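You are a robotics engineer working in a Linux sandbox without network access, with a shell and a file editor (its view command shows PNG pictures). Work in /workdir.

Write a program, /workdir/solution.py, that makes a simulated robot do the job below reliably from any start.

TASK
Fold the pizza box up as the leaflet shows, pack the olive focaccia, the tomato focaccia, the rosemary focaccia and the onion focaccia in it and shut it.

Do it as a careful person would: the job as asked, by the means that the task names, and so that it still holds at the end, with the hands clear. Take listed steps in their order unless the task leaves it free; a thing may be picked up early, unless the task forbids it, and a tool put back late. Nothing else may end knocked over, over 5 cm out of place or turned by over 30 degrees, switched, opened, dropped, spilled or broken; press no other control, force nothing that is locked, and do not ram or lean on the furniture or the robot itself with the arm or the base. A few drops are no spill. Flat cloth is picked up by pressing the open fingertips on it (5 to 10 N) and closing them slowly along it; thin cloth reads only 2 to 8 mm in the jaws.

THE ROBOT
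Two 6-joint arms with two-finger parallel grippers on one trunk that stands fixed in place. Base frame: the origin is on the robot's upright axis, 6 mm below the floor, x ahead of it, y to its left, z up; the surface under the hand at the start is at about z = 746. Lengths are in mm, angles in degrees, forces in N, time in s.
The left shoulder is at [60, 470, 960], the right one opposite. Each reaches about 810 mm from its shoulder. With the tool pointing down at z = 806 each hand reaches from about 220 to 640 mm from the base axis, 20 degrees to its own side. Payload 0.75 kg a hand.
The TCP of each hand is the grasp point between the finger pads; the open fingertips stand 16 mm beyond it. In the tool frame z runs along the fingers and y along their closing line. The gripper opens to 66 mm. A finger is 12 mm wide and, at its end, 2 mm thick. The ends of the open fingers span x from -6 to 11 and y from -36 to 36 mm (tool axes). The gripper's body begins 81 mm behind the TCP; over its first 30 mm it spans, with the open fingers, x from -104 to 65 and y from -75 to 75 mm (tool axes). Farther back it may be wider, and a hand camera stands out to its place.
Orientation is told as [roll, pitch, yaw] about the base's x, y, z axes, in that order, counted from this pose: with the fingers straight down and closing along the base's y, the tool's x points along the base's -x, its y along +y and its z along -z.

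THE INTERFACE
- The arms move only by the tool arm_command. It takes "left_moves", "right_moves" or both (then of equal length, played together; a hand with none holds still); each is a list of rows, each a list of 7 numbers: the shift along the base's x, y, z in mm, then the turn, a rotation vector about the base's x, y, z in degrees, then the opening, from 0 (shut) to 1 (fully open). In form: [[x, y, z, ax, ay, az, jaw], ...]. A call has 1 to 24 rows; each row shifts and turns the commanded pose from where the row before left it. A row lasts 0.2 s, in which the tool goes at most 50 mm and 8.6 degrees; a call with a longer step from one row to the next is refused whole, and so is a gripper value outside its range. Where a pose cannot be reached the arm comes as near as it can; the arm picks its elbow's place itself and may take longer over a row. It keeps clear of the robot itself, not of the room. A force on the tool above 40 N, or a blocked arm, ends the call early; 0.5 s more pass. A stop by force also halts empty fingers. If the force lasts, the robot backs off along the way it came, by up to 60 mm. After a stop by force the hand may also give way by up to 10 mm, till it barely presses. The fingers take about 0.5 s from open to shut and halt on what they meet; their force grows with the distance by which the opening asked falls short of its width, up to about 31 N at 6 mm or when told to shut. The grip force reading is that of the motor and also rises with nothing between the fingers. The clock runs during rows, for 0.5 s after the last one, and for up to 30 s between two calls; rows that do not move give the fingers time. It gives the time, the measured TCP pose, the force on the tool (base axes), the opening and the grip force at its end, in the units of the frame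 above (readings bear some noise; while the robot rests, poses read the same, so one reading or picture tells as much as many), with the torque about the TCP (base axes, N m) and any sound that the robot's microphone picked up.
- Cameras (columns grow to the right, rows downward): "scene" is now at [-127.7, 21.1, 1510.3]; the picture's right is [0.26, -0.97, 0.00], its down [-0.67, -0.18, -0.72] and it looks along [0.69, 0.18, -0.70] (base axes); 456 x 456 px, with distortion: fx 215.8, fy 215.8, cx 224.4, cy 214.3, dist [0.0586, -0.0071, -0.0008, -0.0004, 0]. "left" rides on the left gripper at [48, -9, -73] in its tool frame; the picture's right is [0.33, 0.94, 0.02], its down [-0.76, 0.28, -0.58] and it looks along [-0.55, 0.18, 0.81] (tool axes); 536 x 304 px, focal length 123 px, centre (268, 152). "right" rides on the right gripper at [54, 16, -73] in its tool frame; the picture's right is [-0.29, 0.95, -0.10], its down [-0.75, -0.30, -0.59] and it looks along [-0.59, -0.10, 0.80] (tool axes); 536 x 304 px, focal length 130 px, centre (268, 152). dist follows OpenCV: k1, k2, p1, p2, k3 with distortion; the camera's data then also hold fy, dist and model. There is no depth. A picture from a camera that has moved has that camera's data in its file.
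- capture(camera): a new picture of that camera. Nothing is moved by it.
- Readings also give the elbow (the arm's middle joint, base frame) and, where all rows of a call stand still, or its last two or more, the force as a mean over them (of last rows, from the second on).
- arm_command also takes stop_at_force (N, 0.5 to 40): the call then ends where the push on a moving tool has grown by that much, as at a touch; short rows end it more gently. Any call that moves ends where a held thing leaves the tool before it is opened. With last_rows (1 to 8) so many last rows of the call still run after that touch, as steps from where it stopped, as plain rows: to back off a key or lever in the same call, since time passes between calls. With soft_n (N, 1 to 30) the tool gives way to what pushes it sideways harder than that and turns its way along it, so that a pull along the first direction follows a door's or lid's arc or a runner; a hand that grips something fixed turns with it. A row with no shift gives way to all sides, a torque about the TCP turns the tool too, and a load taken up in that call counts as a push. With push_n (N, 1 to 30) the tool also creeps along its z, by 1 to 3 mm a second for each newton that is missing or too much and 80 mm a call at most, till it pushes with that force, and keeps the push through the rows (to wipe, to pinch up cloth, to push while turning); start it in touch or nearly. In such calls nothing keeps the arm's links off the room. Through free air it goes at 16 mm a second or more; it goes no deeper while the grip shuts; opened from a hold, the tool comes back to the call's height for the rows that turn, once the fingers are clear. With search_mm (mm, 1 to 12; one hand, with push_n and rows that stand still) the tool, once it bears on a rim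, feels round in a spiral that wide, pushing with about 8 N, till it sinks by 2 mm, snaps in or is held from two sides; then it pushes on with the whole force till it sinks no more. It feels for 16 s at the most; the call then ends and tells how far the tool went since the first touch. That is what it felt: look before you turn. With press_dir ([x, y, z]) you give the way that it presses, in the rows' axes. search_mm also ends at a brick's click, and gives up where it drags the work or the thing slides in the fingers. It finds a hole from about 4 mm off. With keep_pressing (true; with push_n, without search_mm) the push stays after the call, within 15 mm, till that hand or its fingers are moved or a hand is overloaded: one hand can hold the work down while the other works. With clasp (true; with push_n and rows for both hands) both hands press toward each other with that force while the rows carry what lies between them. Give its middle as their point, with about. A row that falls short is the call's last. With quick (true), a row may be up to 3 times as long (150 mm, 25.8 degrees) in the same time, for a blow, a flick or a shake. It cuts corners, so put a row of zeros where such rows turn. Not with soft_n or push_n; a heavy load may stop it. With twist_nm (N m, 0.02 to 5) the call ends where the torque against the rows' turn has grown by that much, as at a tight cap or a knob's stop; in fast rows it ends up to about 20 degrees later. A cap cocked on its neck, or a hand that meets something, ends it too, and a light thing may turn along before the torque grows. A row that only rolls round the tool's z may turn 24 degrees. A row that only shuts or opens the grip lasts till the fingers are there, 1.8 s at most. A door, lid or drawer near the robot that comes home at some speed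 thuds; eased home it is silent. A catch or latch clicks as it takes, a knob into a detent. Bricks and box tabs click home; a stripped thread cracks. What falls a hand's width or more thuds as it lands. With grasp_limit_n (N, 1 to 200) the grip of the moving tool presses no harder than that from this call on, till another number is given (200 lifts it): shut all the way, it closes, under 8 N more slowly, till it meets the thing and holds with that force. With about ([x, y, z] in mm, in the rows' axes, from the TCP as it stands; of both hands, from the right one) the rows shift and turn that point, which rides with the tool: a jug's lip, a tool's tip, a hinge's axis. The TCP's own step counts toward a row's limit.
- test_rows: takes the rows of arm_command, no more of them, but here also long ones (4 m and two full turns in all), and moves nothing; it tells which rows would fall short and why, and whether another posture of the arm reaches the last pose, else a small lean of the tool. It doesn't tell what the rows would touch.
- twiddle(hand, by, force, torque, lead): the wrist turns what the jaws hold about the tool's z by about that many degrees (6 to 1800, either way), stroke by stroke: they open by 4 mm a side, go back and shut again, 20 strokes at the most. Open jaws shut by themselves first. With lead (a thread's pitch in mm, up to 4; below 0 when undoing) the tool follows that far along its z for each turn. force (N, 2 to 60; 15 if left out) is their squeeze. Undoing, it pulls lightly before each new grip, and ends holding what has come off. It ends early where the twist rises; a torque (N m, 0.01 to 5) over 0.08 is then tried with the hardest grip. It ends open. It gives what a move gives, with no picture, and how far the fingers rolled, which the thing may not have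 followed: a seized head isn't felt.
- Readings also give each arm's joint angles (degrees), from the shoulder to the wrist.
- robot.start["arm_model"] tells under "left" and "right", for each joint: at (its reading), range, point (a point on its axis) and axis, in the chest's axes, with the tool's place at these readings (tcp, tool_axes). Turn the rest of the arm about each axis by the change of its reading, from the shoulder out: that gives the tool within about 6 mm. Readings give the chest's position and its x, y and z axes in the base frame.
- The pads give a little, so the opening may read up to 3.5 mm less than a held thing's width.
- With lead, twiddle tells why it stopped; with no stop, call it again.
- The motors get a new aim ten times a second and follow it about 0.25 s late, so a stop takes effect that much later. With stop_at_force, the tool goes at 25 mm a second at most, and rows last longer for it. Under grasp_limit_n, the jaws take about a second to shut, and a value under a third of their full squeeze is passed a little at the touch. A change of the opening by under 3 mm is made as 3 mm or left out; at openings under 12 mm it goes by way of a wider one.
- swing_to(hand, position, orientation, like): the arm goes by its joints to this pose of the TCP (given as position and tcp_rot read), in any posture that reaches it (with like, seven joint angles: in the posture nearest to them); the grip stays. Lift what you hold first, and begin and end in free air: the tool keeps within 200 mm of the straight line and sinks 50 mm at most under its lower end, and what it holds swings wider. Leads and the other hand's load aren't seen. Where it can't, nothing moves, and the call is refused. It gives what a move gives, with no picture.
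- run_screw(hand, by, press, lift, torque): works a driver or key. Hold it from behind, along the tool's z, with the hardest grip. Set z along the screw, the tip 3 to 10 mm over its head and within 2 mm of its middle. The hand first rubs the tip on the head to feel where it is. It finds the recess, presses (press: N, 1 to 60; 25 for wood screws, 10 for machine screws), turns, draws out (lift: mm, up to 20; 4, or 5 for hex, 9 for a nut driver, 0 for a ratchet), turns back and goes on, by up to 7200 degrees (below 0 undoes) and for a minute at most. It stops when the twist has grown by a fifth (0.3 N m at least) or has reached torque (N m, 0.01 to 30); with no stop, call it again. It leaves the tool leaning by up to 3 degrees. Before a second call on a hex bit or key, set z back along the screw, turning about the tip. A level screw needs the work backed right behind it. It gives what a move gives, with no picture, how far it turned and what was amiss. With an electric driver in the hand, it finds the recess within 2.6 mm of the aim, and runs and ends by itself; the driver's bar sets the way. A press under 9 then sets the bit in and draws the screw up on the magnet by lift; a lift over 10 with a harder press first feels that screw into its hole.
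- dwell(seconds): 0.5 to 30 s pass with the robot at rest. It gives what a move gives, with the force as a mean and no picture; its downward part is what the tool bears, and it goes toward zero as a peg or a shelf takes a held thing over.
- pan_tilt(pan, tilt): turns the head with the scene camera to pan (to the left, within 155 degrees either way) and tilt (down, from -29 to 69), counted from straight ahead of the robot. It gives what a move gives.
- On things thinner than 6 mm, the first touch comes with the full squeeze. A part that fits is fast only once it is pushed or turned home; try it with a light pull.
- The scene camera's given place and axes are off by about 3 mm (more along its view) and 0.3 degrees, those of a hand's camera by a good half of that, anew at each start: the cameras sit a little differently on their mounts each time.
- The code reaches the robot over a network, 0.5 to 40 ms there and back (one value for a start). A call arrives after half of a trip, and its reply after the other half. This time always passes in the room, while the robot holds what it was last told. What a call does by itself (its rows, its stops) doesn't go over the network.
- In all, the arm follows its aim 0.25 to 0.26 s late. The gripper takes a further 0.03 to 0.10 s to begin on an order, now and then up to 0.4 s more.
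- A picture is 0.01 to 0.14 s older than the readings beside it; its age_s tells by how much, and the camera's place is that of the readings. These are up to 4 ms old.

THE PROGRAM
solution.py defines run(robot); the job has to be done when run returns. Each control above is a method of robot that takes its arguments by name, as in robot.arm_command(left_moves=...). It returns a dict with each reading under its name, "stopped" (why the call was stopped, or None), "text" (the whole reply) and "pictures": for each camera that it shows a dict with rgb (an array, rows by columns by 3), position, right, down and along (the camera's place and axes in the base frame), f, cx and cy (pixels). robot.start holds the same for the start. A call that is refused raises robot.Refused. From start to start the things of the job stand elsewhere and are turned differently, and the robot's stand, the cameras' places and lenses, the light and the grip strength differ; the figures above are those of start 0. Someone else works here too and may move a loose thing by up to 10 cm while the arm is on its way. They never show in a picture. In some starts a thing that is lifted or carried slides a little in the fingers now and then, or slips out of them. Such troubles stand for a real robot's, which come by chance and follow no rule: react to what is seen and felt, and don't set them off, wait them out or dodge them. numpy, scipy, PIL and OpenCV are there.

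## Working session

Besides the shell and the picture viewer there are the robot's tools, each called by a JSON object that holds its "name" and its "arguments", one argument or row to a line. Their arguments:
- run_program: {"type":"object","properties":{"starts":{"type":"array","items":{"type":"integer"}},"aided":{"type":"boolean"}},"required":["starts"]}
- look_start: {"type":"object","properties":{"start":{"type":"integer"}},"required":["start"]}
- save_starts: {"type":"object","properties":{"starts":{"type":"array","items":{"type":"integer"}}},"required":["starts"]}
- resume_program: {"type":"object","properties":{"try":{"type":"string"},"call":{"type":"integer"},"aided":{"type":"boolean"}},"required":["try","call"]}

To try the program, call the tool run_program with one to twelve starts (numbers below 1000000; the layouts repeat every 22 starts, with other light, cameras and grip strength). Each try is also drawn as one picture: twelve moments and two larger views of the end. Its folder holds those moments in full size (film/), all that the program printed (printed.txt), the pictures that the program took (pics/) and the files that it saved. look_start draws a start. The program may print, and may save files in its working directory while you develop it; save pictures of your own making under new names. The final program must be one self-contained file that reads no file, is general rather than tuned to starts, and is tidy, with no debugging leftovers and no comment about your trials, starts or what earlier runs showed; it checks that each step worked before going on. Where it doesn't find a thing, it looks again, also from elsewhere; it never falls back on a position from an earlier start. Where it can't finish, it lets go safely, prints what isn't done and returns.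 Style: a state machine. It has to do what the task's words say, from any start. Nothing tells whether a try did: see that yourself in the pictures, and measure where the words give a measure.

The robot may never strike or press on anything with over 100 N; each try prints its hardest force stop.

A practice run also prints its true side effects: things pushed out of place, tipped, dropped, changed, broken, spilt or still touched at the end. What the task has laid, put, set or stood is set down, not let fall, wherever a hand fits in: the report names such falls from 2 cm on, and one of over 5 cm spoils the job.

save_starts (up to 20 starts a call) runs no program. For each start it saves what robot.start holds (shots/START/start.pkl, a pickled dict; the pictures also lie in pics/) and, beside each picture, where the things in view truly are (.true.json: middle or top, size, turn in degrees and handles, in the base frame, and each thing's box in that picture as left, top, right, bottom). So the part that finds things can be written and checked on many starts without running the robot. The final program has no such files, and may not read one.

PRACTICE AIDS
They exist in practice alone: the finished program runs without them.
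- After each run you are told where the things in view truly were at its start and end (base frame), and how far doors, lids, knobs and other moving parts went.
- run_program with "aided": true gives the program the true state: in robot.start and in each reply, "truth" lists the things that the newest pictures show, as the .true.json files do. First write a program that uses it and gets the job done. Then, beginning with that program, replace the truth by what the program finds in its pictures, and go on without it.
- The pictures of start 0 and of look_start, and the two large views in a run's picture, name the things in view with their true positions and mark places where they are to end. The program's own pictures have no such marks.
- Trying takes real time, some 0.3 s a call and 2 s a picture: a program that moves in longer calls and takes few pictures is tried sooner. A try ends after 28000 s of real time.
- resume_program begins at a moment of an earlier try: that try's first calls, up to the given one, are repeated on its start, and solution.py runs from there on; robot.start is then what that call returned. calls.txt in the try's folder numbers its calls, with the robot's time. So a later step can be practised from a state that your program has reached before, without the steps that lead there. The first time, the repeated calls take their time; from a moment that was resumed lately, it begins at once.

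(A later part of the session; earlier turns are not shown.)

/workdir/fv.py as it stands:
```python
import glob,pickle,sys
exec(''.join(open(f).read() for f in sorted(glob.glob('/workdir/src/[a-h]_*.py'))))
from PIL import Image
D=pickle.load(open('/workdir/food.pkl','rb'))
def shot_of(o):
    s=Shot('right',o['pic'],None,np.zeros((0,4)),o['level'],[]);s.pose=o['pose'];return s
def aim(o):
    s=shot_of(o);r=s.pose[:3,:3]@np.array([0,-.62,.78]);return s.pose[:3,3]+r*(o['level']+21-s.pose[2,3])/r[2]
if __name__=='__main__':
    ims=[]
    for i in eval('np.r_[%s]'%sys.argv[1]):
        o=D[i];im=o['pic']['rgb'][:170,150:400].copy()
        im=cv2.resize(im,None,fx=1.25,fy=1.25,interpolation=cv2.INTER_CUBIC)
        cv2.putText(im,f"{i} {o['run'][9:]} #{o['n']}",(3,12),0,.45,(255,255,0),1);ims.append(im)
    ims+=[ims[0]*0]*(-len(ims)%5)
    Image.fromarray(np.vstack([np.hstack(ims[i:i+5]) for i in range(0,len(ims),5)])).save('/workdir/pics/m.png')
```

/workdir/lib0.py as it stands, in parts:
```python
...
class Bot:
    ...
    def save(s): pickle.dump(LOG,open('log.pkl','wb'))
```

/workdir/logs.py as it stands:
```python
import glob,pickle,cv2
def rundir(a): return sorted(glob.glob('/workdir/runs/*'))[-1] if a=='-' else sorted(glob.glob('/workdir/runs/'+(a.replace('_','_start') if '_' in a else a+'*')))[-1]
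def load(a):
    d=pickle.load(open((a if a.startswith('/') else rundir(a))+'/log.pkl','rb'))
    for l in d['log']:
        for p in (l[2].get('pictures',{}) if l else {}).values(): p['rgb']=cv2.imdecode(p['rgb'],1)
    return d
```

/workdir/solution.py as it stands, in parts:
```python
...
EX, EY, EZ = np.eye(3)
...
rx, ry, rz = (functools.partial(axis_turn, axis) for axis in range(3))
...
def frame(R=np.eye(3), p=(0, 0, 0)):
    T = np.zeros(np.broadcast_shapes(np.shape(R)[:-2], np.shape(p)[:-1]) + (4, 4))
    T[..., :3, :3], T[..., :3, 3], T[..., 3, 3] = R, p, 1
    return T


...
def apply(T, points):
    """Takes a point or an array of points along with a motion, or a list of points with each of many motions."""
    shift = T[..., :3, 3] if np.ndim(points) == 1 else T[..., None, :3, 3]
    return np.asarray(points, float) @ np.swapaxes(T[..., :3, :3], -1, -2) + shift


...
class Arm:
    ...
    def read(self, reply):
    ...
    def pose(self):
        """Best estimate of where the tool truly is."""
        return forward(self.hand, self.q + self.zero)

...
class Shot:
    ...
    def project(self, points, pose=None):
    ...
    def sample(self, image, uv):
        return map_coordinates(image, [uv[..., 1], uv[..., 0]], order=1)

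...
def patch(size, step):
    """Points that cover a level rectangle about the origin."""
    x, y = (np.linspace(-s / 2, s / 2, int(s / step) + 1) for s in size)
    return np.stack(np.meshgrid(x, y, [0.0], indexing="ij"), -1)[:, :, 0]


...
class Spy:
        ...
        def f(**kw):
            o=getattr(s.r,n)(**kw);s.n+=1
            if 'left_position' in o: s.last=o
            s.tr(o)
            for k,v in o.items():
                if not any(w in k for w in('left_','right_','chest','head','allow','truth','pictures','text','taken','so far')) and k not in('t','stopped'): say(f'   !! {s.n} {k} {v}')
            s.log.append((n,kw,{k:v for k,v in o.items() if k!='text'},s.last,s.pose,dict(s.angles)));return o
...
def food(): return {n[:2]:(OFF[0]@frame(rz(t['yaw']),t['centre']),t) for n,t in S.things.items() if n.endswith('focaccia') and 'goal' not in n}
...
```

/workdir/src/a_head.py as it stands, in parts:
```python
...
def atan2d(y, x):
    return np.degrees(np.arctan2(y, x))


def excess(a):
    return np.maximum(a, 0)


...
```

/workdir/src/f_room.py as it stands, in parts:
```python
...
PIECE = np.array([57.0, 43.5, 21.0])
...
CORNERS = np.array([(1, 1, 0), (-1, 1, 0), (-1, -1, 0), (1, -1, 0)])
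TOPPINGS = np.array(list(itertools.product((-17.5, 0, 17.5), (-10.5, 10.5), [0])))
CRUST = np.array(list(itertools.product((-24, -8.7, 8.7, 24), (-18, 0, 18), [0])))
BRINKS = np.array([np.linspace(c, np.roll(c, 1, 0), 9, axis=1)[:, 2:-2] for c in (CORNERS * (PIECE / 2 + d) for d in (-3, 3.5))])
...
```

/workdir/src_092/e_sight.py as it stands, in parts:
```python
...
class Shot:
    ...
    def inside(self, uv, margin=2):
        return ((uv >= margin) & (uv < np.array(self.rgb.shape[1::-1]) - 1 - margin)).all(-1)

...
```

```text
start 226: the program ran to its end; ended at 174 s after 81 calls; force stops 0; side effects: none; picture: runs/100_start226/film.png
truly, at the start (base frame, mm): pizza box middle [307.0, 136.0, 734.0], turned -42.0 degrees; olive focaccia middle [427.0, -198.0, 754.0], turned -163.0 degrees; pizza box inside top [308.0, 137.0, 735.0], turned -42.0 degrees; tomato focaccia middle [546.0, -176.0, 754.0], turned 7.0 degrees; rosemary focaccia middle [501.0, -260.0, 754.0], turned 165.0 degrees; onion focaccia middle [509.0, -106.0, 754.0], turned -126.0 degrees; serving board middle [498.0, -182.0, 738.0], turned -39.0 degrees; pizza box right side middle [400.0, 52.0, 734.0], turned to 0.0 degrees (shut 90.0, open 0.0); pizza box right front ear middle [328.0, -28.0, 734.0], turned to -0.0 degrees (shut 90.0, open 0.0); pizza box back wall middle [378.0, 215.0, 734.0], turned to -0.0 degrees (shut 90.0, open 0.0); pizza box front wall middle [236.0, 57.0, 734.0], turned to -0.0 degrees (shut 90.0, open 0.0); pizza box right back ear middle [471.0, 130.0, 734.0], turned to 0.0 degrees (shut 90.0, open 0.0); pizza box wall top middle [218.0, 37.0, 734.0], turned to -0.0 degrees (shut 90.0, open 0.0); pizza box left side middle [214.0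, 220.0, 734.0], turned to 0.0 degrees (shut 90.0, open 0.0); pizza box inner wall middle [200.0, 17.0, 734.0], turned to 0.0 degrees (shut 90.0, open 0.0); pizza box left back ear middle [284.0, 298.0, 734.0], turned to 0.0 degrees (shut 90.0, open 0.0)
truly, at the end (base frame, mm): pizza box middle [307.0, 136.0, 734.0], turned -42.0 degrees; olive focaccia middle [427.0, -198.0, 754.0], turned -163.0 degrees; pizza box inside top [308.0, 137.0, 735.0], turned -42.0 degrees; tomato focaccia middle [546.0, -176.0, 754.0], turned 7.0 degrees; rosemary focaccia middle [501.0, -260.0, 754.0], turned 165.0 degrees; onion focaccia middle [509.0, -106.0, 754.0], turned -126.0 degrees; serving board middle [498.0, -182.0, 738.0], turned -39.0 degrees; pizza box right front ear middle [328.0, -28.0, 734.0], turned to -0.0 degrees (shut 90.0, open 0.0); pizza box right side middle [400.0, 52.0, 734.0], turned to 0.0 degrees (shut 90.0, open 0.0); pizza box left lid wing middle [361.0, 369.0, 734.0], turned to 0.0 degrees (shut 90.0, open 0.0); pizza box left back ear middle [284.0, 298.0, 734.0], turned to 0.0 degrees (shut 90.0, open 0.0); pizza box right back ear middle [471.0, 130.0, 734.0], turned to 0.0 degrees (shut 90.0, open 0.0); pizza box lid middle [445.0, 289.0, 734.0], turned to 0.0 degrees (shut 90.0, open 0.0); pizza box back wall middle [378.0, 215.0, 734.0], turned to -0.0 degrees (shut 90.0, open 0.0); pizza box left side middle [214.0, 220.0, 734.0], turned to 0.0 degrees (shut 90.0, open 0.0); pizza box lid flap middle [509.0, 361.0, 734.0], turned to 0.0 degrees (shut 90.0, open 0.0)
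truly, parts that move: pizza box right side turns from 90 (shut) to 0 (open) degrees: 0 at the start, 0 to 0 on the way, 0 at the end; pizza box right front ear turns from 90 (shut) to 0 (open) degrees: -0 at the start, -0 to -0 on the way, -0 at the end; pizza box back wall turns from 90 (shut) to 0 (open) degrees: -0 at the start, -0 to -0 on the way, -0 at the end; pizza box front wall turns from 90 (shut) to 0 (open) degrees: -0 at the start, -0 to -0 on the way, -0 at the end; pizza box right back ear turns from 90 (shut) to 0 (open) degrees: 0 at the start, 0 to 0 on the way, 0 at the end; pizza box wall top turns from 90 (shut) to 0 (open) degrees: -0 at the start, -0 to -0 on the way, -0 at the end; pizza box left side turns from 90 (shut) to 0 (open) degrees: 0 at the start, 0 to 0 on the way, 0 at the end; pizza box inner wall turns from 90 (shut) to 0 (open) degrees: 0 at the start, 0 to 0 on the way, 0 at the end
#47 CAL off[-1 -1 1] L[-1 0 -0 2 1 1] R[-0 -0 1 1 -1 -1] 0.49
['#47 CAL off[-1 -1 1] L[-1 0 -0 2 1 1] R[-0 -0 1 1 -1 -1] 0.49']

start 227: the program ran to its end; ended at 183 s after 83 calls; force stops 0; side effects: none; picture: runs/100_start227/film.png
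truly, at the start (base frame, mm): pizza box middle [338.0, 206.0, 749.0], turned 5.0 degrees; olive focaccia middle [453.0, -164.0, 770.0], turned 16.0 degrees; pizza box inside top [338.0, 207.0, 751.0], turned 5.0 degrees; tomato focaccia middle [343.0, -134.0, 770.0], turned -170.0 degrees; rosemary focaccia middle [369.0, -199.0, 770.0], turned 128.0 degrees; onion focaccia middle [427.0, -94.0, 770.0], turned 176.0 degrees; pizza box front wall middle [347.0, 100.0, 749.0], turned to -0.0 degrees (shut 90.0, open 0.0); pizza box wall top middle [349.0, 73.0, 749.0], turned to -0.0 degrees (shut 90.0, open 0.0); pizza box inner wall middle [351.0, 46.0, 749.0], turned to -0.0 degrees (shut 90.0, open 0.0); pizza box left front ear middle [222.0, 89.0, 749.0], turned to -0.0 degrees (shut 90.0, open 0.0); pizza box right front ear middle [472.0, 109.0, 749.0], turned to -0.0 degrees (shut 90.0, open 0.0); pizza box left side middle [213.0, 196.0, 749.0], turned to 0.0 degrees (shut 90.0, open 0.0); pizza box right side middle [464.0, 216.0, 749.0], turned to 0.0 degrees (shut 90.0, open 0.0); pizza box back wall middle [330.0, 311.0, 749.0], turned to -0.0 degrees (shut 90.0, open 0.0); serving board middle [403.0, -130.0, 753.0], turned 109.0 degrees; pizza box left back ear middle [205.0, 301.0, 749.0], turned to 0.0 degrees (shut 90.0, open 0.0)
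truly, at the end (base frame, mm): pizza box middle [338.0, 206.0, 749.0], turned 5.0 degrees; olive focaccia middle [453.0, -164.0, 770.0], turned 16.0 degrees; pizza box inside top [338.0, 207.0, 751.0], turned 5.0 degrees; tomato focaccia middle [346.0, -104.0, 770.0], turned -170.0 degrees; rosemary focaccia middle [369.0, -199.0, 770.0], turned 128.0 degrees; onion focaccia middle [427.0, -94.0, 770.0], turned 176.0 degrees; serving board middle [403.0, -130.0, 753.0], turned 109.0 degrees; pizza box inner wall middle [351.0, 46.0, 749.0], turned to -0.0 degrees (shut 90.0, open 0.0); pizza box lid middle [322.0, 411.0, 749.0], turned to 0.0 degrees (shut 90.0, open 0.0); pizza box wall top middle [349.0, 73.0, 749.0], turned to -0.0 degrees (shut 90.0, open 0.0); pizza box back wall middle [330.0, 311.0, 749.0], turned to -0.0 degrees (shut 90.0, open 0.0); pizza box left lid wing middle [207.0, 405.0, 749.0], turned to 0.0 degrees (shut 90.0, open 0.0); pizza box front wall middle [347.0, 100.0, 749.0], turned to -0.0 degrees (shut 90.0, open 0.0); pizza box lid flap middle [314.0, 507.0, 749.0], turned to 0.0 degrees (shut 90.0, open 0.0); pizza box right front ear middle [472.0, 109.0, 749.0], turned to -0.0 degrees (shut 90.0, open 0.0); pizza box right lid wing middle [437.0, 424.0, 749.0], turned to 0.0 degrees (shut 90.0, open 0.0)
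truly, parts that move: pizza box front wall turns from 90 (shut) to 0 (open) degrees: -0 at the start, -0 to -0 on the way, -0 at the end; pizza box wall top turns from 90 (shut) to 0 (open) degrees: -0 at the start, -0 to -0 on the way, -0 at the end; pizza box inner wall turns from 90 (shut) to 0 (open) degrees: -0 at the start, -0 to -0 on the way, -0 at the end; pizza box left front ear turns from 90 (shut) to 0 (open) degrees: -0 at the start, -0 to -0 on the way, -0 at the end; pizza box right front ear turns from 90 (shut) to 0 (open) degrees: -0 at the start, -0 to -0 on the way, -0 at the end; pizza box left side turns from 90 (shut) to 0 (open) degrees: 0 at the start, 0 to 0 on the way, 0 at the end; pizza box right side turns from 90 (shut) to 0 (open) degrees: 0 at the start, 0 to 0 on the way, 0 at the end; pizza box back wall turns from 90 (shut) to 0 (open) degrees: -0 at the start, -0 to -0 on the way, -0 at the end
#49 CAL off[2 -2 3] L[-1 -0 -0 2 0 -0] R[-1 -0 -0 1 1 -5] 0.51
to [ 0. 30.]
['#49 CAL off[2 -2 3] L[-1 -0 -0 2 0 -0] R[-1 -0 -0 1 1 -5] 0.51']

start 228: the program ran to its end; ended at 178 s after 80 calls; force stops 0; side effects: none; picture: runs/100_start228/film.png
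truly, at the start (base frame, mm): pizza box middle [287.0, 71.0, 738.0], turned -10.0 degrees; olive focaccia middle [463.0, -203.0, 759.0], turned 144.0 degrees; pizza box inside top [287.0, 72.0, 740.0], turned -10.0 degrees; tomato focaccia middle [510.0, -279.0, 759.0], turned -14.0 degrees; rosemary focaccia middle [401.0, -312.0, 759.0], turned 91.0 degrees; onion focaccia middle [384.0, -228.0, 759.0], turned 156.0 degrees; pizza box front wall middle [269.0, -34.0, 738.0], turned to -0.0 degrees (shut 90.0, open 0.0); pizza box wall top middle [264.0, -61.0, 738.0], turned to -0.0 degrees (shut 90.0, open 0.0); pizza box inner wall middle [260.0, -87.0, 738.0], turned to -0.0 degrees (shut 90.0, open 0.0); pizza box right front ear middle [392.0, -57.0, 738.0], turned to -0.0 degrees (shut 90.0, open 0.0); pizza box right side middle [411.0, 49.0, 738.0], turned to 0.0 degrees (shut 90.0, open 0.0); pizza box left side middle [163.0, 92.0, 738.0], turned to 0.0 degrees (shut 90.0, open 0.0); pizza box back wall middle [305.0, 175.0, 738.0], turned to -0.0 degrees (shut 90.0, open 0.0); serving board middle [439.0, -249.0, 743.0], turned -63.0 degrees; pizza box right back ear middle [429.0, 153.0, 738.0], turned to 0.0 degrees (shut 90.0, open 0.0); pizza box left back ear middle [181.0, 196.0, 738.0], turned to 0.0 degrees (shut 90.0, open 0.0)
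truly, at the end (base frame, mm): pizza box middle [287.0, 71.0, 738.0], turned -10.0 degrees; olive focaccia middle [463.0, -203.0, 759.0], turned 144.0 degrees; pizza box inside top [287.0, 72.0, 740.0], turned -10.0 degrees; rosemary focaccia middle [401.0, -312.0, 759.0], turned 91.0 degrees; onion focaccia middle [384.0, -228.0, 759.0], turned 156.0 degrees; serving board middle [439.0, -249.0, 743.0], turned -63.0 degrees; pizza box right front ear middle [392.0, -57.0, 738.0], turned to -0.0 degrees (shut 90.0, open 0.0); pizza box inner wall middle [260.0, -87.0, 738.0], turned to -0.0 degrees (shut 90.0, open 0.0); pizza box lid flap middle [339.0, 369.0, 738.0], turned to 0.0 degrees (shut 90.0, open 0.0); pizza box wall top middle [264.0, -61.0, 738.0], turned to -0.0 degrees (shut 90.0, open 0.0); pizza box front wall middle [269.0, -34.0, 738.0], turned to -0.0 degrees (shut 90.0, open 0.0); pizza box lid middle [322.0, 274.0, 738.0], turned to 0.0 degrees (shut 90.0, open 0.0); pizza box left lid wing middle [209.0, 297.0, 738.0], turned to 0.0 degrees (shut 90.0, open 0.0); pizza box right lid wing middle [437.0, 257.0, 738.0], turned to 0.0 degrees (shut 90.0, open 0.0); pizza box right side middle [411.0, 49.0, 738.0], turned to 0.0 degrees (shut 90.0, open 0.0); pizza box back wall middle [305.0, 175.0, 738.0], turned to -0.0 degrees (shut 90.0, open 0.0)
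truly, parts that move: pizza box front wall turns from 90 (shut) to 0 (open) degrees: -0 at the start, -0 to -0 on the way, -0 at the end; pizza box wall top turns from 90 (shut) to 0 (open) degrees: -0 at the start, -0 to -0 on the way, -0 at the end; pizza box inner wall turns from 90 (shut) to 0 (open) degrees: -0 at the start, -0 to -0 on the way, -0 at the end; pizza box right front ear turns from 90 (shut) to 0 (open) degrees: -0 at the start, -0 to -0 on the way, -0 at the end; pizza box right side turns from 90 (shut) to 0 (open) degrees: 0 at the start, 0 to 0 on the way, 0 at the end; pizza box left side turns from 90 (shut) to 0 (open) degrees: 0 at the start, 0 to 0 on the way, 0 at the end; pizza box back wall turns from 90 (shut) to 0 (open) degrees: -0 at the start, -0 to -0 on the way, -0 at the end; pizza box right back ear turns from 90 (shut) to 0 (open) degrees: 0 at the start, 0 to 0 on the way, 0 at the end
#49 CAL off[1 -2 0] L[1 1 -1 -1 -1 -0] R[1 1 -0 -4 -0 5] 0.49
['#49 CAL off[1 -2 0] L[1 1 -1 -1 -1 -0] R[1 1 -0 -4 -0 5] 0.49']

start 229: the program ran to its end; ended at 167 s after 82 calls; force stops 0; side effects: none; picture: runs/100_start229/film.png
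truly, at the start (base frame, mm): pizza box middle [368.0, 198.0, 735.0], turned 10.0 degrees; olive focaccia middle [498.0, -159.0, 755.0], turned -115.0 degrees; pizza box inside top [368.0, 200.0, 736.0], turned 10.0 degrees; tomato focaccia middle [626.0, -181.0, 755.0], turned -114.0 degrees; rosemary focaccia middle [579.0, -102.0, 755.0], turned -40.0 degrees; onion focaccia middle [555.0, -225.0, 755.0], turned 64.0 degrees; pizza box front wall middle [387.0, 94.0, 735.0], turned to -0.0 degrees (shut 90.0, open 0.0); pizza box wall top middle [392.0, 67.0, 735.0], turned to -0.0 degrees (shut 90.0, open 0.0); pizza box left front ear middle [264.0, 70.0, 735.0], turned to -0.0 degrees (shut 90.0, open 0.0); pizza box inner wall middle [397.0, 41.0, 735.0], turned to -0.0 degrees (shut 90.0, open 0.0); pizza box left side middle [245.0, 176.0, 735.0], turned to 0.0 degrees (shut 90.0, open 0.0); serving board middle [568.0, -170.0, 740.0], turned 42.0 degrees; pizza box right front ear middle [511.0, 115.0, 735.0], turned to -0.0 degrees (shut 90.0, open 0.0); pizza box back wall middle [350.0, 302.0, 735.0], turned to -0.0 degrees (shut 90.0, open 0.0); pizza box right side middle [492.0, 220.0, 735.0], turned to 0.0 degrees (shut 90.0, open 0.0); pizza box left back ear middle [226.0, 279.0, 735.0], turned to 0.0 degrees (shut 90.0, open 0.0)
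truly, at the end (base frame, mm): pizza box middle [368.0, 198.0, 735.0], turned 10.0 degrees; olive focaccia middle [498.0, -159.0, 755.0], turned -115.0 degrees; pizza box inside top [368.0, 200.0, 736.0], turned 10.0 degrees; tomato focaccia middle [626.0, -181.0, 755.0], turned -114.0 degrees; rosemary focaccia middle [579.0, -102.0, 755.0], turned -40.0 degrees; onion focaccia middle [555.0, -225.0, 755.0], turned 64.0 degrees; serving board middle [568.0, -170.0, 740.0], turned 42.0 degrees; pizza box lid middle [332.0, 401.0, 735.0], turned to -0.0 degrees (shut 90.0, open 0.0); pizza box left lid wing middle [218.0, 384.0, 735.0], turned to 0.0 degrees (shut 90.0, open 0.0); pizza box lid flap middle [315.0, 496.0, 735.0], turned to 0.0 degrees (shut 90.0, open 0.0); pizza box back wall middle [350.0, 302.0, 735.0], turned to -0.0 degrees (shut 90.0, open 0.0); pizza box right lid wing middle [445.0, 425.0, 735.0], turned to 0.0 degrees (shut 90.0, open 0.0); pizza box left back ear middle [226.0, 279.0, 735.0], turned to 0.0 degrees (shut 90.0, open 0.0); pizza box right back ear middle [473.0, 324.0, 735.0], turned to 0.0 degrees (shut 90.0, open 0.0); pizza box left side middle [245.0, 176.0, 735.0], turned to 0.0 degrees (shut 90.0, open 0.0); pizza box inner wall middle [397.0, 41.0, 735.0], turned to -0.0 degrees (shut 90.0, open 0.0)
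truly, parts that move: pizza box front wall turns from 90 (shut) to 0 (open) degrees: -0 at the start, -0 to -0 on the way, -0 at the end; pizza box wall top turns from 90 (shut) to 0 (open) degrees: -0 at the start, -0 to -0 on the way, -0 at the end; pizza box left front ear turns from 90 (shut) to 0 (open) degrees: -0 at the start, -0 to -0 on the way, -0 at the end; pizza box inner wall turns from 90 (shut) to 0 (open) degrees: -0 at the start, -0 to -0 on the way, -0 at the end; pizza box left side turns from 90 (shut) to 0 (open) degrees: 0 at the start, 0 to 0 on the way, 0 at the end; pizza box right front ear turns from 90 (shut) to 0 (open) degrees: -0 at the start, -0 to -0 on the way, -0 at the end; pizza box back wall turns from 90 (shut) to 0 (open) degrees: -0 at the start, -0 to -0 on the way, -0 at the end; pizza box right side turns from 90 (shut) to 0 (open) degrees: 0 at the start, 0 to 0 on the way, 0 at the end
#49 CAL off[-1 -0 3] L[-1 0 -1 3 1 3] R[-0 0 -0 -0 1 -1] 0.41
['#49 CAL off[-1 -0 3] L[-1 0 -1 3 1 3] R[-0 0 -0 -0 1 -1] 0.41']

start 230: the program ran to its end; ended at 171 s after 77 calls; force stops 0; side effects: none; picture: runs/100_start230/film.png
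truly, at the start (base frame, mm): pizza box middle [379.0, 25.0, 741.0], turned 7.0 degrees; olive focaccia middle [634.0, -271.0, 763.0], turned -174.0 degrees; pizza box inside top [379.0, 27.0, 742.0], turned 7.0 degrees; tomato focaccia middle [567.0, -156.0, 763.0], turned 77.0 degrees; rosemary focaccia middle [542.0, -240.0, 763.0], turned -26.0 degrees; onion focaccia middle [657.0, -198.0, 763.0], turned -34.0 degrees; pizza box left side middle [254.0, 10.0, 741.0], turned to 0.0 degrees (shut 90.0, open 0.0); pizza box left back ear middle [242.0, 115.0, 741.0], turned to 0.0 degrees (shut 90.0, open 0.0); pizza box back wall middle [367.0, 130.0, 741.0], turned to -0.0 degrees (shut 90.0, open 0.0); pizza box inner wall middle [398.0, -134.0, 741.0], turned to -0.0 degrees (shut 90.0, open 0.0); pizza box left front ear middle [267.0, -96.0, 741.0], turned to -0.0 degrees (shut 90.0, open 0.0); serving board middle [605.0, -211.0, 746.0], turned 84.0 degrees; pizza box wall top middle [394.0, -107.0, 741.0], turned to -0.0 degrees (shut 90.0, open 0.0); pizza box left lid wing middle [240.0, 220.0, 741.0], turned to 0.0 degrees (shut 90.0, open 0.0); pizza box front wall middle [391.0, -80.0, 741.0], turned to -0.0 degrees (shut 90.0, open 0.0); pizza box lid middle [355.0, 230.0, 741.0], turned to 0.0 degrees (shut 90.0, open 0.0)
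truly, at the end (base frame, mm): pizza box middle [379.0, 25.0, 741.0], turned 7.0 degrees; olive focaccia middle [634.0, -271.0, 763.0], turned -174.0 degrees; pizza box inside top [379.0, 27.0, 742.0], turned 7.0 degrees; tomato focaccia middle [567.0, -156.0, 763.0], turned 77.0 degrees; rosemary focaccia middle [542.0, -240.0, 763.0], turned -26.0 degrees; onion focaccia middle [657.0, -198.0, 763.0], turned -34.0 degrees; serving board middle [605.0, -211.0, 746.0], turned 84.0 degrees; pizza box right front ear middle [516.0, -67.0, 741.0], turned to -0.0 degrees (shut 90.0, open 0.0); pizza box lid flap middle [344.0, 325.0, 741.0], turned to 0.0 degrees (shut 90.0, open 0.0); pizza box inner wall middle [398.0, -134.0, 741.0], turned to -0.0 degrees (shut 90.0, open 0.0); pizza box lid middle [355.0, 230.0, 741.0], turned to 0.0 degrees (shut 90.0, open 0.0); pizza box wall top middle [394.0, -107.0, 741.0], turned to -0.0 degrees (shut 90.0, open 0.0); pizza box left lid wing middle [240.0, 220.0, 741.0], turned to 0.0 degrees (shut 90.0, open 0.0); pizza box right side middle [504.0, 40.0, 741.0], turned to 0.0 degrees (shut 90.0, open 0.0); pizza box front wall middle [391.0, -80.0, 741.0], turned to -0.0 degrees (shut 90.0, open 0.0); pizza box right lid wing middle [470.0, 246.0, 741.0], turned to 0.0 degrees (shut 90.0, open 0.0)
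truly, parts that move: pizza box left side turns from 90 (shut) to 0 (open) degrees: 0 at the start, 0 to 0 on the way, 0 at the end; pizza box left back ear turns from 90 (shut) to 0 (open) degrees: 0 at the start, 0 to 0 on the way, 0 at the end; pizza box back wall turns from 90 (shut) to 0 (open) degrees: -0 at the start, -0 to -0 on the way, -0 at the end; pizza box inner wall turns from 90 (shut) to 0 (open) degrees: -0 at the start, -0 to -0 on the way, -0 at the end; pizza box left front ear turns from 90 (shut) to 0 (open) degrees: -0 at the start, -0 to -0 on the way, -0 at the end; pizza box wall top turns from 90 (shut) to 0 (open) degrees: -0 at the start, -0 to -0 on the way, -0 at the end; pizza box left lid wing turns from 90 (shut) to 0 (open) degrees: 0 at the start, 0 to 0 on the way, 0 at the end; pizza box front wall turns from 90 (shut) to 0 (open) degrees: -0 at the start, -0 to -0 on the way, -0 at the end
#47 CAL off[0 3 1] L[-0 -1 1 -0 -0 1] R[1 0 -0 -0 -1 0] 0.49
['#47 CAL off[0 3 1] L[-0 -1 1 -0 -0 1] R[1 0 -0 -0 -1 0] 0.49']
```

```bash
cd /workdir; cp final_092.py solution.py; cat > mkfood2.py <<'E'
"""appends the shots of data-gathering runs (100...) to food.pkl -> food2.pkl"""
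import logs,glob,pickle,numpy as np,os,sys
out=pickle.load(open('/workdir/food.pkl','rb'));print(len(out))
for d in sorted(sum((glob.glob(f'/workdir/runs/{r}_*') for r in sys.argv[1:]),[])):
    L=logs.load(d);cal=int(open(d+'/printed.txt').read().split()[0][1:])
    for n,s in L['shots'].items():
        e=L['log'][n-1]
        if n>cal: out.append(dict(run=os.path.basename(d),n=n,pic=e[2]['pictures']['right'],pose=s['pose'],level=s['level'],food={k:v[0] for k,v in s['food'].items()},size={k:v[1]['size'] for k,v in s['food'].items()},box=None))
pickle.dump(out,open('/workdir/food2.pkl','wb'));print(len(out));print(sorted({tuple(s) for o in out for s in o['size'].values()}))
E
python3 mkfood2.py 100; sed -i 's/food.pkl/food2.pkl/' fv.py; cat > fw.py <<'E'
from fv import *
def target(o):
    s=o['pose'];r=s[:3,:3]@np.array([0,-.45,.89]);a=s[:3,3]+r*(o['level']+31-s[2,3])/r[2]
    return min(o['food'],key=lambda k:np.linalg.norm(o['food'][k][:2,3]-a[:2]))
def height(o): return o['pose'][2,3]-o['level']-31
if __name__=='__main__':
    ims=[]
    for i,o in enumerate(D):
        if o['run'][:3]=='100' and height(o)<135:
            s=shot_of(o);f=o['food'][target(o)];f=f if (s.pose[:3,3]-f[:3,3])@f[:3,0]>0 else f@frame(rz(180))
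            uv=s.project(apply(f,patch((110,100),.75))+10.5*EZ);top=np.stack([s.sample(ch,uv) for ch in cv2.split(s.rgb)],-1).astype('uint8').copy()
            cv2.putText(top,str(i),(2,11),0,.4,(255,255,0));ims.append(top)
    ims+=[ims[0]*0]*(-len(ims)%12)
    Image.fromarray(np.vstack([np.hstack(ims[i:i+12]) for i in range(0,len(ims),12)])).save('/workdir/pics/m.png')
E
python3 fw.py
```

```text
259
381
[(54.0, 41.0, 20.0), (54.0, 41.0, 21.0), (55.0, 41.0, 19.0), (55.0, 41.0, 20.0), (55.0, 41.0, 21.0), (55.0, 42.0, 19.0), (55.0, 42.0, 22.0), (56.0, 43.0, 21.0), (56.0, 43.0, 22.0), (57.0, 43.0, 21.0), (58.0, 44.0, 20.0), (59.0, 45.0, 19.0), (59.0, 45.0, 20.0), (61.0, 46.0, 20.0), (61.0, 46.0, 21.0)]
```

View /workdir/pics/m.png

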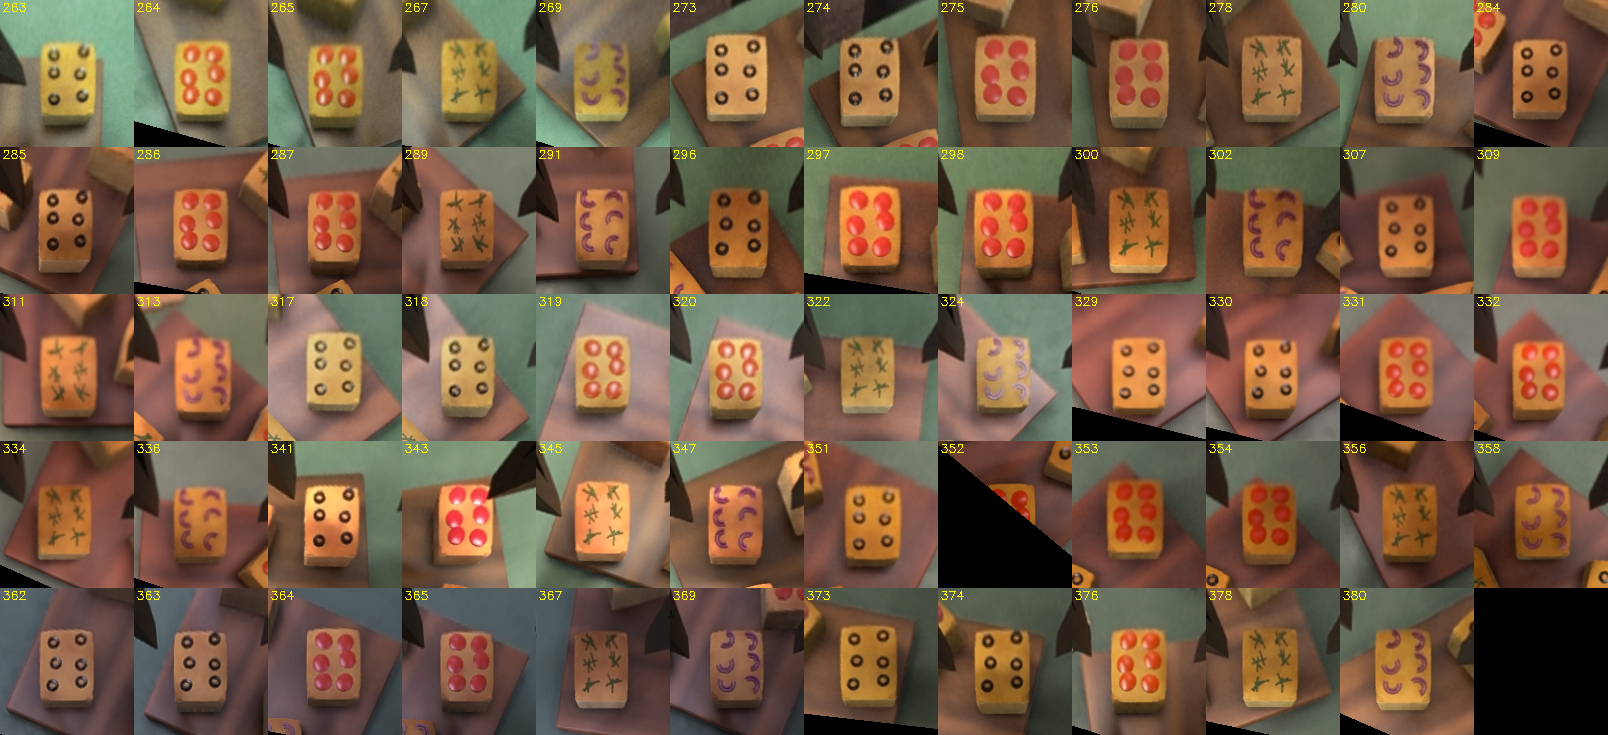

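```bash
cd /workdir; cat > fx0.py <<'E'
"""crops round every visible true piece"""
from fv import *
C=[]
for i,o in enumerate(D):
    s=shot_of(o)
    for k,f in o['food'].items():
        cor=s.project(apply(f,patch((64,50),8))+10*EZ);r=f[:3,3]-s.pose[:3,3];inbox=f[2,3]-o['level']<16
        if not(s.inside(cor).all() and (s.sample(cv2.blur(s.rgb[...,0],(7,7)),cor)>55).all() and np.hypot(*r[:2])<-r[2]*1.1 and f[2,3]-o['level']<27): continue
        c=np.r_[f[:2,3],o['level']+(12 if inbox else 21)];uv=s.project(patch((180,180),1.5)+c+10.5*EZ)
        rgb=np.stack([s.sample(ch,uv) for ch in cv2.split(s.rgb)],-1)
        C.append(dict(i=i,k=k,rgb=rgb,view=s.inside(uv),exp=s.exposure,inbox=inbox,dist=np.linalg.norm(r),size=o['size'][k],eye=-r,
                      all=np.array([[*(g[:2,3]-c[:2]),atan2d(g[1,0],g[0,0])] for g in [f]+[g for g in o['food'].values() if g is not f]])))
pickle.dump(C,open('crops.pkl','wb'));print(len(C),sum(c['inbox'] for c in C))
E
python3 fx0.py
cat > fx.py <<'E'
import glob,pickle,sys
exec(''.join(open(f).read() for f in sorted(glob.glob('/workdir/src_092/[a-f]_*.py'))))
from PIL import Image
np.set_printoptions(precision=2,suppress=True,linewidth=200)
C=pickle.load(open('/workdir/crops.pkl','rb'))
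wrap=lambda a,p=180:(a+p/2)%p-p/2
YAW=np.arange(-90,90,7.5);XY=np.arange(-42,43,3.)
def at(image,marks,yaw0):
    """image at marks for all yaws and shifts: (yaw,x,y,*marks)"""
    m=marks.reshape(-1,3);out=np.empty((len(YAW),len(m),len(XY),len(XY)),np.float32)
    big=cv2.resize(np.float32(image),None,fx=3,fy=3,interpolation=cv2.INTER_LINEAR)
    for a,yaw in enumerate(YAW):
        for b,(i,j) in enumerate(np.int32(np.rint(((m@rz(yaw+yaw0).T)[:,:2]+48)*2+1))): out[a,b]=big[i:i+169:6,j:j+169:6]
    return np.moveaxis(out,1,-1).reshape(len(YAW),len(XY),len(XY),*marks.shape[:-1])
def judge(score,step=1,name='',show=0):
    R=[]
    for n,c in list(enumerate(C))[::step]:
        y0=c['all'][0,2];S=score(c,lambda im,m:at(im,m,y0))
        Y,X0,X1=np.meshgrid(YAW+y0,XY,XY,indexing='ij')
        near=lambda t,d,a:(np.hypot(X0-t[0],X1-t[1])<d)&(np.abs(wrap(Y-t[2]))<a)
        good=np.where(near(c['all'][0],10,10),S,0);b=np.unravel_index(good.argmax(),S.shape)
        wrong=~np.any([near(t,13,20) for t in c['all'][:1]]+[near(t,30,99) for t in c['all'][1:]],0)
        R.append((good.max()/(S[wrong].max()+1e-6),good.max(),S[wrong].max(),c['inbox'],n,c['dist']))
    R=np.array(R)
    for ib in (0,1):
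        r=R[R[:,3]==ib];w=r[np.argsort(r[:,0])[:6]]
        print(name,'box' if ib else 'board',len(r),'ratio',np.percentile(r[:,0],[0,1,5,25,50]),'true',np.percentile(r[:,1],[0,1,5,50]).round(3).tolist(),'wrong',np.percentile(r[:,2],[50,95,100]).round(3).tolist(),w[:,4].astype(int))
    return R
def sheet(ns):
    ims=[cv2.resize(np.uint8(C[n]['rgb'][20:-20,20:-20]),(130,130)) for n in ns];ims+=[ims[0]*0]*(-len(ims)%12)
    for n,im in zip(ns,ims): cv2.putText(im,str(n),(2,11),0,.4,(255,255,0))
    Image.fromarray(np.vstack([np.hstack(ims[i:i+12]) for i in range(0,len(ims),12)])).save('/workdir/pics/m.png')
G=lambda im,s:cv2.GaussianBlur(np.float32(im),(0,0),s)
disc=lambda n:cv2.getStructuringElement(cv2.MORPH_ELLIPSE,(n,n))
def old(c,at):
    golden=G(np.sqrt(c['rgb'])@[1,0,-1]/c['exp'],.8);dough=G(np.log(c['rgb']+15)@[.4,1,-.4],.7)
    spotty=G(cv2.morphologyEx(dough,cv2.MORPH_BLACKHAT,disc(13)),1.8)
    t=np.sort(excess(at(spotty,TOPPINGS)-.8*at(spotty,CRUST).mean(-1,keepdims=True)))
    s=excess(-np.diff(at(golden,BRINKS).mean(-1),axis=-2)[...,0,:])+.02
    return (t[...,:4]*s).prod(-1)**.125
def ring(d,n=9,cut=2):
    c=CORNERS*(PIECE/2+d);return np.linspace(c,np.roll(c,1,0),n,axis=1)[:,cut:n-cut]
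def new(c,at,w=(1,1,-2),din=-3,dout=4,floor=.01,use_in=1,tb=9,k=13):
    y=G(np.sqrt(c['rgb'])@w/c['exp']/2,.7);filled=cv2.morphologyEx(y,cv2.MORPH_CLOSE,disc(k))
    dough=G(np.log(c['rgb']+15)@[.4,1,-.4],.7);spotty=cv2.blur(cv2.morphologyEx(dough,cv2.MORPH_BLACKHAT,disc(13)),(tb,tb))
    t=at(spotty,TOPPINGS).min(-1)
    inner=at(filled,ring(din)).mean(-1);outer=at(y,ring(dout)).mean(-1)
    if use_in: inner=np.minimum(inner,at(filled,TOPPINGS*1.2).min(-1,keepdims=True))
    s=(excess(inner-outer)+floor).prod(-1)**.25
    return np.sqrt(s*t)
if __name__=='__main__':
    judge(old,2,'old');judge(new,2,'new');judge(functools.partial(new,use_in=0),2,'new0')
E
time python3 fx.py
```

```text
490 120
old board 184 ratio [1.02 1.1  1.27 1.5  1.72] true [0.1, 0.11, 0.121, 0.207] wrong [0.118, 0.172, 0.199] [326 424 158 292  10 252]
old box 61 ratio [0.56 0.66 0.97 1.44 1.55] true [0.041, 0.048, 0.094, 0.163] wrong [0.106, 0.2, 0.229] [ 72  76 102 174 156 284]
new board 184 ratio [0.9  1.01 1.32 1.62 1.8 ] true [0.059, 0.082, 0.097, 0.162] wrong [0.088, 0.132, 0.157] [ 42 392  94 408  18 372]
new box 61 ratio [1.   1.09 1.15 1.31 1.53] true [0.039, 0.042, 0.073, 0.122] wrong [0.079, 0.142, 0.215] [102 262  72  90 222 130]
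new0 board 184 ratio [1.01 1.06 1.18 1.3  1.41] true [0.089, 0.097, 0.106, 0.168] wrong [0.118, 0.164, 0.181] [ 42 408 404 392 442  94]
new0 box 61 ratio [0.89 0.91 1.   1.13 1.2 ] true [0.054, 0.056, 0.089, 0.131] wrong [0.106, 0.182, 0.236] [ 72 102 116 114 130 240]
real	0m5.812s
user	0m5.877s
sys	0m0.096s
```

```bash
cd /workdir; cat > fx2.py <<'E'
from fx import *
P0=dict(wg=.5,wb=1.5,din=-3,dout=4,floor=.01,tb=9,k=13,sp=1.2,a=.5,dg=1.,dr=.4,db=-.4,g=.7,cut=2,edge=1.,de=2.,ef=.01,sub=0.,inn=1.,fi=.01,so=7)
def gen(c,at,p):
    y=G(np.sqrt(c['rgb'])@[1,p['wg'],-p['wb']]/c['exp']/(1+p['wg']),p['g']);filled=cv2.morphologyEx(y,cv2.MORPH_CLOSE,disc(p['k']))
    dough=G(np.log(c['rgb']+15)@[p['dr'],p['dg'],p['db']],.7);bh=cv2.morphologyEx(dough,cv2.MORPH_BLACKHAT,disc(p['k']));spotty=cv2.blur(bh,(p['tb'],p['tb']))
    out=[]
    for sc in p.get('scales',(.96,1.05)):
        t=at(spotty,TOPPINGS*sc).min(-1)
        if p['sub']: t=excess(t-p['sub']*at(G(bh,1),sc*ring(p['so'])).mean(-1).max(-1))
        outer=at(y,sc*ring(p['dout'],9,p['cut'])).mean(-1)
        s=(excess(at(filled,sc*ring(p['din'],9,p['cut'])).mean(-1)-outer)+p['floor']).prod(-1)**.25
        i=(excess(at(filled,TOPPINGS*p['sp']*sc).min(-1,keepdims=True)-outer)+p['fi']).prod(-1)**.25
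        e=(excess(at(y,sc*ring(-p['de'],9,p['cut'])).mean(-1)-outer)+p['ef']).prod(-1)**.25
        n=p['inn']+p['edge']+p.get('sw',1)
        out.append((s**p.get('sw',1)*i**p['inn']*e**p['edge'])**((1-p['a'])/n)*t**p['a'])
    return np.max(out,0)
import io,contextlib
def cost(p):
    with contextlib.redirect_stdout(io.StringIO()): R=judge(lambda c,at:gen(c,at,p),1)
    return float((np.exp(-6*np.log(np.maximum(R[:,0],.85)))*np.where(R[:,3],.5,1)).sum())
if __name__=='__main__':
    from multiprocessing import Pool
    opts=dict(wg=[0,.25,.5,1,2],wb=[.5,1,1.25,1.5,2],din=[-5,-3,-2],dout=[2.5,3,4,5],floor=[.003,.01,.03],tb=[5,7,9,11],k=[9,11,13,15],sp=[.8,1,1.2,1.4],a=[.25,.35,.5],dr=[0,.4,1],db=[0,-.4,-.8],cut=[1,2],edge=[0,1,2,4],de=[1,2,3],sub=[0,.3,.6],inn=[0,.5,1,2],sw=[0,1,2],ef=[.003,.01,.03],fi=[.003,.01,.03])
    p=dict(P0);best=cost(p);print(best)
    with Pool(2) as pool:
        for rnd in range(1):
            for k,vs in opts.items():
                vs=[v for v in vs if v!=p.get(k,1)];cs=pool.map(cost,[dict(p,**{k:v}) for v in vs])
                if min(cs)<best*.98: best=min(cs);p[k]=vs[int(np.argmin(cs))]
                print(k,dict(zip(vs,np.round(cs,1).tolist())),p.get(k),round(best,1),flush=True)
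    print(p);judge(lambda c,at:gen(c,at,p),1,'gen')
E
OMP_NUM_THREADS=1 timeout 570 python3 fx2.py
```

```text
48.29330124696754
wg {0: 103.1, 0.25: 62.8, 1: 40.6, 2: 42.7} 1 40.6
wb {0.5: 41.4, 1: 40.1, 1.25: 39.3, 2: 50.9} 1.25 39.3
din {-5: 40.3, -2: 39.4} -3 39.3
dout {2.5: 36.2, 3: 36.7, 5: 45.4} 2.5 36.2
floor {0.003: 35.8, 0.03: 37.8} 0.01 36.2
tb {5: 29.6, 7: 28.2, 11: 68.0} 7 28.2
k {9: 19.3, 11: 23.2, 15: 36.4} 9 19.3
sp {0.8: 29.3, 1: 22.7, 1.4: 21.0} 1.2 19.3
a {0.25: 18.4, 0.35: 16.7} 0.35 16.7
dr {0: 15.1, 1: 19.1} 0 15.1
db {0: 18.1, -0.8: 16.8} -0.4 15.1
cut {1: 17.3} 2 15.1
edge {0: 16.9, 2: 15.0, 4: 15.7} 1.0 15.1
de {1: 15.1, 3: 15.7} 2.0 15.1
sub {0.3: 34.9, 0.6: 114.1} 0.0 15.1
inn {0: 25.5, 0.5: 16.6, 2: 14.8} 2 14.8
sw {0: 14.4, 2: 15.6} 0 14.4
ef {0.003: 13.7, 0.03: 15.6} 0.003 13.7
fi {0.003: 13.6, 0.03: 15.1} 0.01 13.7
{'wg': 1, 'wb': 1.25, 'din': -3, 'dout': 2.5, 'floor': 0.01, 'tb': 7, 'k': 9, 'sp': 1.2, 'a': 0.35, 'dg': 1.0, 'dr': 0, 'db': -0.4, 'g': 0.7, 'cut': 2, 'edge': 1.0, 'de': 2.0, 'ef': 0.003, 'sub': 0.0, 'inn': 2, 'fi': 0.01, 'so': 7, 'sw': 0}
gen board 370 ratio [0.98 1.16 1.47 2.04 2.37] true [0.038, 0.067, 0.08, 0.142] wrong [0.062, 0.098, 0.122] [ 18  43 195 385 378 459]
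gen box 120 ratio [0.7  0.92 1.43 1.84 2.1 ] true [0.019, 0.025, 0.059, 0.11] wrong [0.051, 0.087, 0.136] [ 41  72  76 151 174 179]
```

```bash
cd /workdir; cat > fx3.py <<'E'
from fx2 import *
P1={'wg': 1, 'wb': 1.25, 'din': -3, 'dout': 2.5, 'floor': 0.01, 'tb': 7, 'k': 9, 'sp': 1.2, 'a': 0.35, 'dg': 1.0, 'dr': 0, 'db': -0.4, 'g': 0.7, 'cut': 2, 'edge': 1.0, 'de': 2.0, 'ef': 0.003, 'sub': 0.0, 'inn': 2, 'fi': 0.01, 'so': 7, 'sw': 0}
if __name__=='__main__':
    R=judge(lambda c,at:gen(c,at,P1),1,'gen');w=R[np.argsort(R[:,0])[:24]];print([(int(r[4]),round(float(r[0]),2),int(r[5])) for r in w]);sheet(list(w[:,4].astype(int)))
E
python3 fx3.py
```

```text
gen board 370 ratio [0.98 1.16 1.47 2.04 2.37] true [0.038, 0.067, 0.08, 0.142] wrong [0.062, 0.098, 0.122] [ 18  43 195 385 378 459]
gen box 120 ratio [0.7  0.92 1.43 1.84 2.1 ] true [0.019, 0.025, 0.059, 0.11] wrong [0.051, 0.087, 0.136] [ 41  72  76 151 174 179]
[(41, 0.7, 345), (72, 0.9, 210), (18, 0.98, 171), (76, 1.0, 217), (43, 1.0, 162), (195, 1.12, 217), (385, 1.12, 226), (151, 1.18, 324), (378, 1.19, 132), (174, 1.19, 233), (179, 1.22, 231), (459, 1.27, 221), (365, 1.28, 181), (10, 1.32, 189), (361, 1.33, 181), (42, 1.35, 199), (382, 1.37, 136), (94, 1.4, 194), (353, 1.42, 130), (13, 1.42, 249), (125, 1.42, 185), (355, 1.42, 262), (75, 1.43, 165), (399, 1.43, 292)]
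```

View /workdir/pics/m.png

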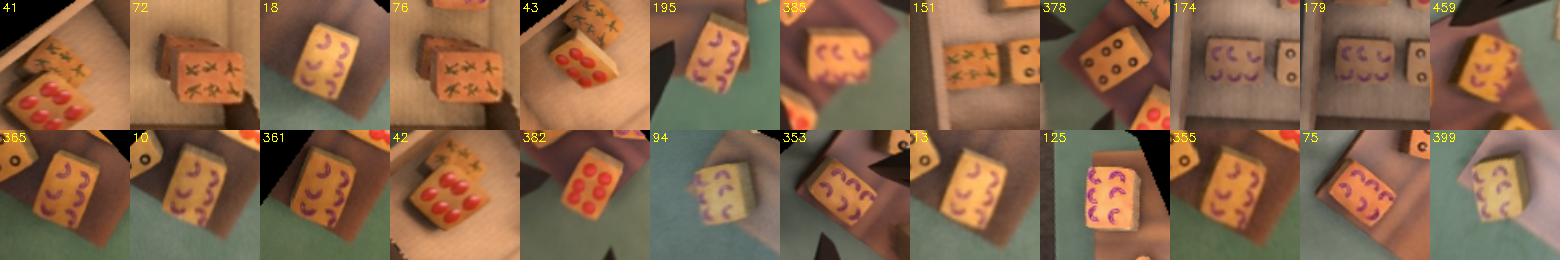

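```bash
cd /workdir; cat > fx4.py <<'E'
from fx import *
import fx,io,contextlib
fx.C[:]=[c for n,c in enumerate(fx.C) if n not in(41,42,43,72,76)]
P0=dict(wg=1,wb=1.25,dout=2.5,tb=7,k=9,k2=9,sp=1.2,a=.35,db=-.4,de=2.,ef=.004,inn=2,fi=.004,low=4,ts=1.,g=.7,scales=(.96,1.05),same=0)
def gen(c,at,p):
    y=G(np.sqrt(c['rgb'])@[1,p['wg'],-p['wb']]/c['exp']/(1+p['wg']),p['g']);filled=cv2.morphologyEx(y,cv2.MORPH_CLOSE,disc(p['k']))
    dough=G(np.log(c['rgb']+15)@[0,1,p['db']],.7);bh=2*(filled-y) if p['same'] else cv2.morphologyEx(dough,cv2.MORPH_BLACKHAT,disc(p['k2']));spotty=cv2.blur(bh,(p['tb'],p['tb']))
    out=[]
    for sc in p['scales']:
        t=np.sort(excess(at(spotty,TOPPINGS*sc*p['ts'])))[...,:p['low']].prod(-1)**(1/p['low'])
        outer=at(y,sc*ring(p['dout'])).mean(-1)
        i=(excess(at(filled,TOPPINGS*p['sp']*sc).min(-1,keepdims=True)-outer)+p['fi']).prod(-1)**.25
        e=(excess(at(y,sc*ring(-p['de'])).mean(-1)-outer)+p['ef']).prod(-1)**.25
        out.append((i**p['inn']*e)**((1-p['a'])/(p['inn']+1))*t**p['a'])
    return np.max(out,0)
def cost(p):
    with contextlib.redirect_stdout(io.StringIO()): R=judge(lambda c,at:gen(c,at,p),1)
    return float((np.exp(-8*np.log(np.maximum(R[:,0],.85)))*np.where(R[:,3],.5,1)).sum())
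if __name__=='__main__':
    from multiprocessing import Pool
    opts=dict(low=[2,3,4,6],same=[0,1],a=[.25,.35,.5],tb=[5,7,9],ts=[.9,1,1.1,1.2],k=[7,9,11],k2=[7,9,11],sp=[1.1,1.2,1.3],inn=[1,2,3],dout=[2,2.5,3.5],wg=[.6,1,1.5],wb=[1,1.25,1.6],scales=[(1,),(.96,1.05),(.94,1,1.07)])
    p=dict(P0);best=cost(p);print(best)
    with Pool(2) as pool:
        for k,vs in opts.items():
            vs=[v for v in vs if v!=p[k]];cs=pool.map(cost,[dict(p,**{k:v}) for v in vs])
            if min(cs)<best*.96: best=min(cs);p[k]=vs[int(np.argmin(cs))]
            print(k,dict(zip(vs,np.round(cs,2).tolist())),p[k],round(best,2),flush=True)
    print(p);judge(lambda c,at:gen(c,at,p),1,'gen');judge(old,1,'old')
E
OMP_NUM_THREADS=1 timeout 570 python3 fx4.py
```

```text
9.121633553861702
low {2: 8.24, 3: 8.53, 6: 9.96} 2 8.24
same {1: 8.43} 0 8.24
a {0.25: 8.96, 0.5: 4.08} 0.5 4.08
tb {5: 7.01, 9: 8.65} 7 4.08
ts {0.9: 8.85, 1.1: 5.31, 1.2: 13.94} 1.0 4.08
k {7: 4.4, 11: 5.23} 9 4.08
k2 {7: 3.32, 11: 4.35} 7 3.32
sp {1.1: 4.64, 1.3: 3.68} 1.2 3.32
inn {1: 2.93, 3: 3.75} 1 2.93
dout {2: 2.86, 3.5: 3.55} 2.5 2.93
wg {0.6: 2.61, 1.5: 3.67} 0.6 2.61
wb {1: 2.63, 1.6: 4.69} 1.25 2.61
scales {(1,): 3.06, (0.94, 1, 1.07): 3.19} (0.96, 1.05) 2.61
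{'wg': 0.6, 'wb': 1.25, 'dout': 2.5, 'tb': 7, 'k': 9, 'k2': 7, 'sp': 1.2, 'a': 0.5, 'db': -0.4, 'de': 2.0, 'ef': 0.004, 'inn': 1, 'fi': 0.004, 'low': 2, 'ts': 1.0, 'g': 0.7, 'scales': (0.96, 1.05), 'same': 0}
gen board 368 ratio [1.15 1.39 1.57 2.13 2.42] true [0.049, 0.053, 0.065, 0.106] wrong [0.043, 0.076, 0.103] [190 360  18 454 348 351]
gen box 117 ratio [1.22 1.34 1.43 1.87 2.17] true [0.039, 0.045, 0.055, 0.087] wrong [0.037, 0.071, 0.091] [146 252 174  97 279 127]
old board 368 ratio [0.97 1.07 1.24 1.47 1.69] true [0.083, 0.099, 0.118, 0.202] wrong [0.116, 0.168, 0.199] [454 210 321 420 419 153]
old box 117 ratio [0.93 0.96 1.1  1.47 1.59] true [0.08, 0.084, 0.098, 0.171] wrong [0.112, 0.19, 0.229] [ 97  94 169 174 260 254]
```

```bash
cd /workdir; grep -n "def pick_up" -B14 -A52 src/j_skills.py | grep -n "note" ; python3 - <<'E'
import logs,glob,numpy as np
W=[]
for d in sorted(glob.glob('runs/08[4-9]_*')+glob.glob('runs/090_*')):
    try: L=logs.load(d)['log']
    except Exception: continue
    w=[(L[i+1][2]['right_grip_width'],L[i+1][2]['right_mean force'][2]) for i,l in enumerate(L[:-1]) if l and l[1].get('grasp_limit_n')==3.5]
    if w: print(d[5:],[(round(a),round(b)) for a,b in w])
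E
```

```text
12:376-        note('grips', pitch=pitches[pick], lean=leans[drop], cost=total.min())
24:388-            note('piece', piece=piece)
34:398-        note('GRASP', 'right')
51:415-        note('SET', 'right')
```

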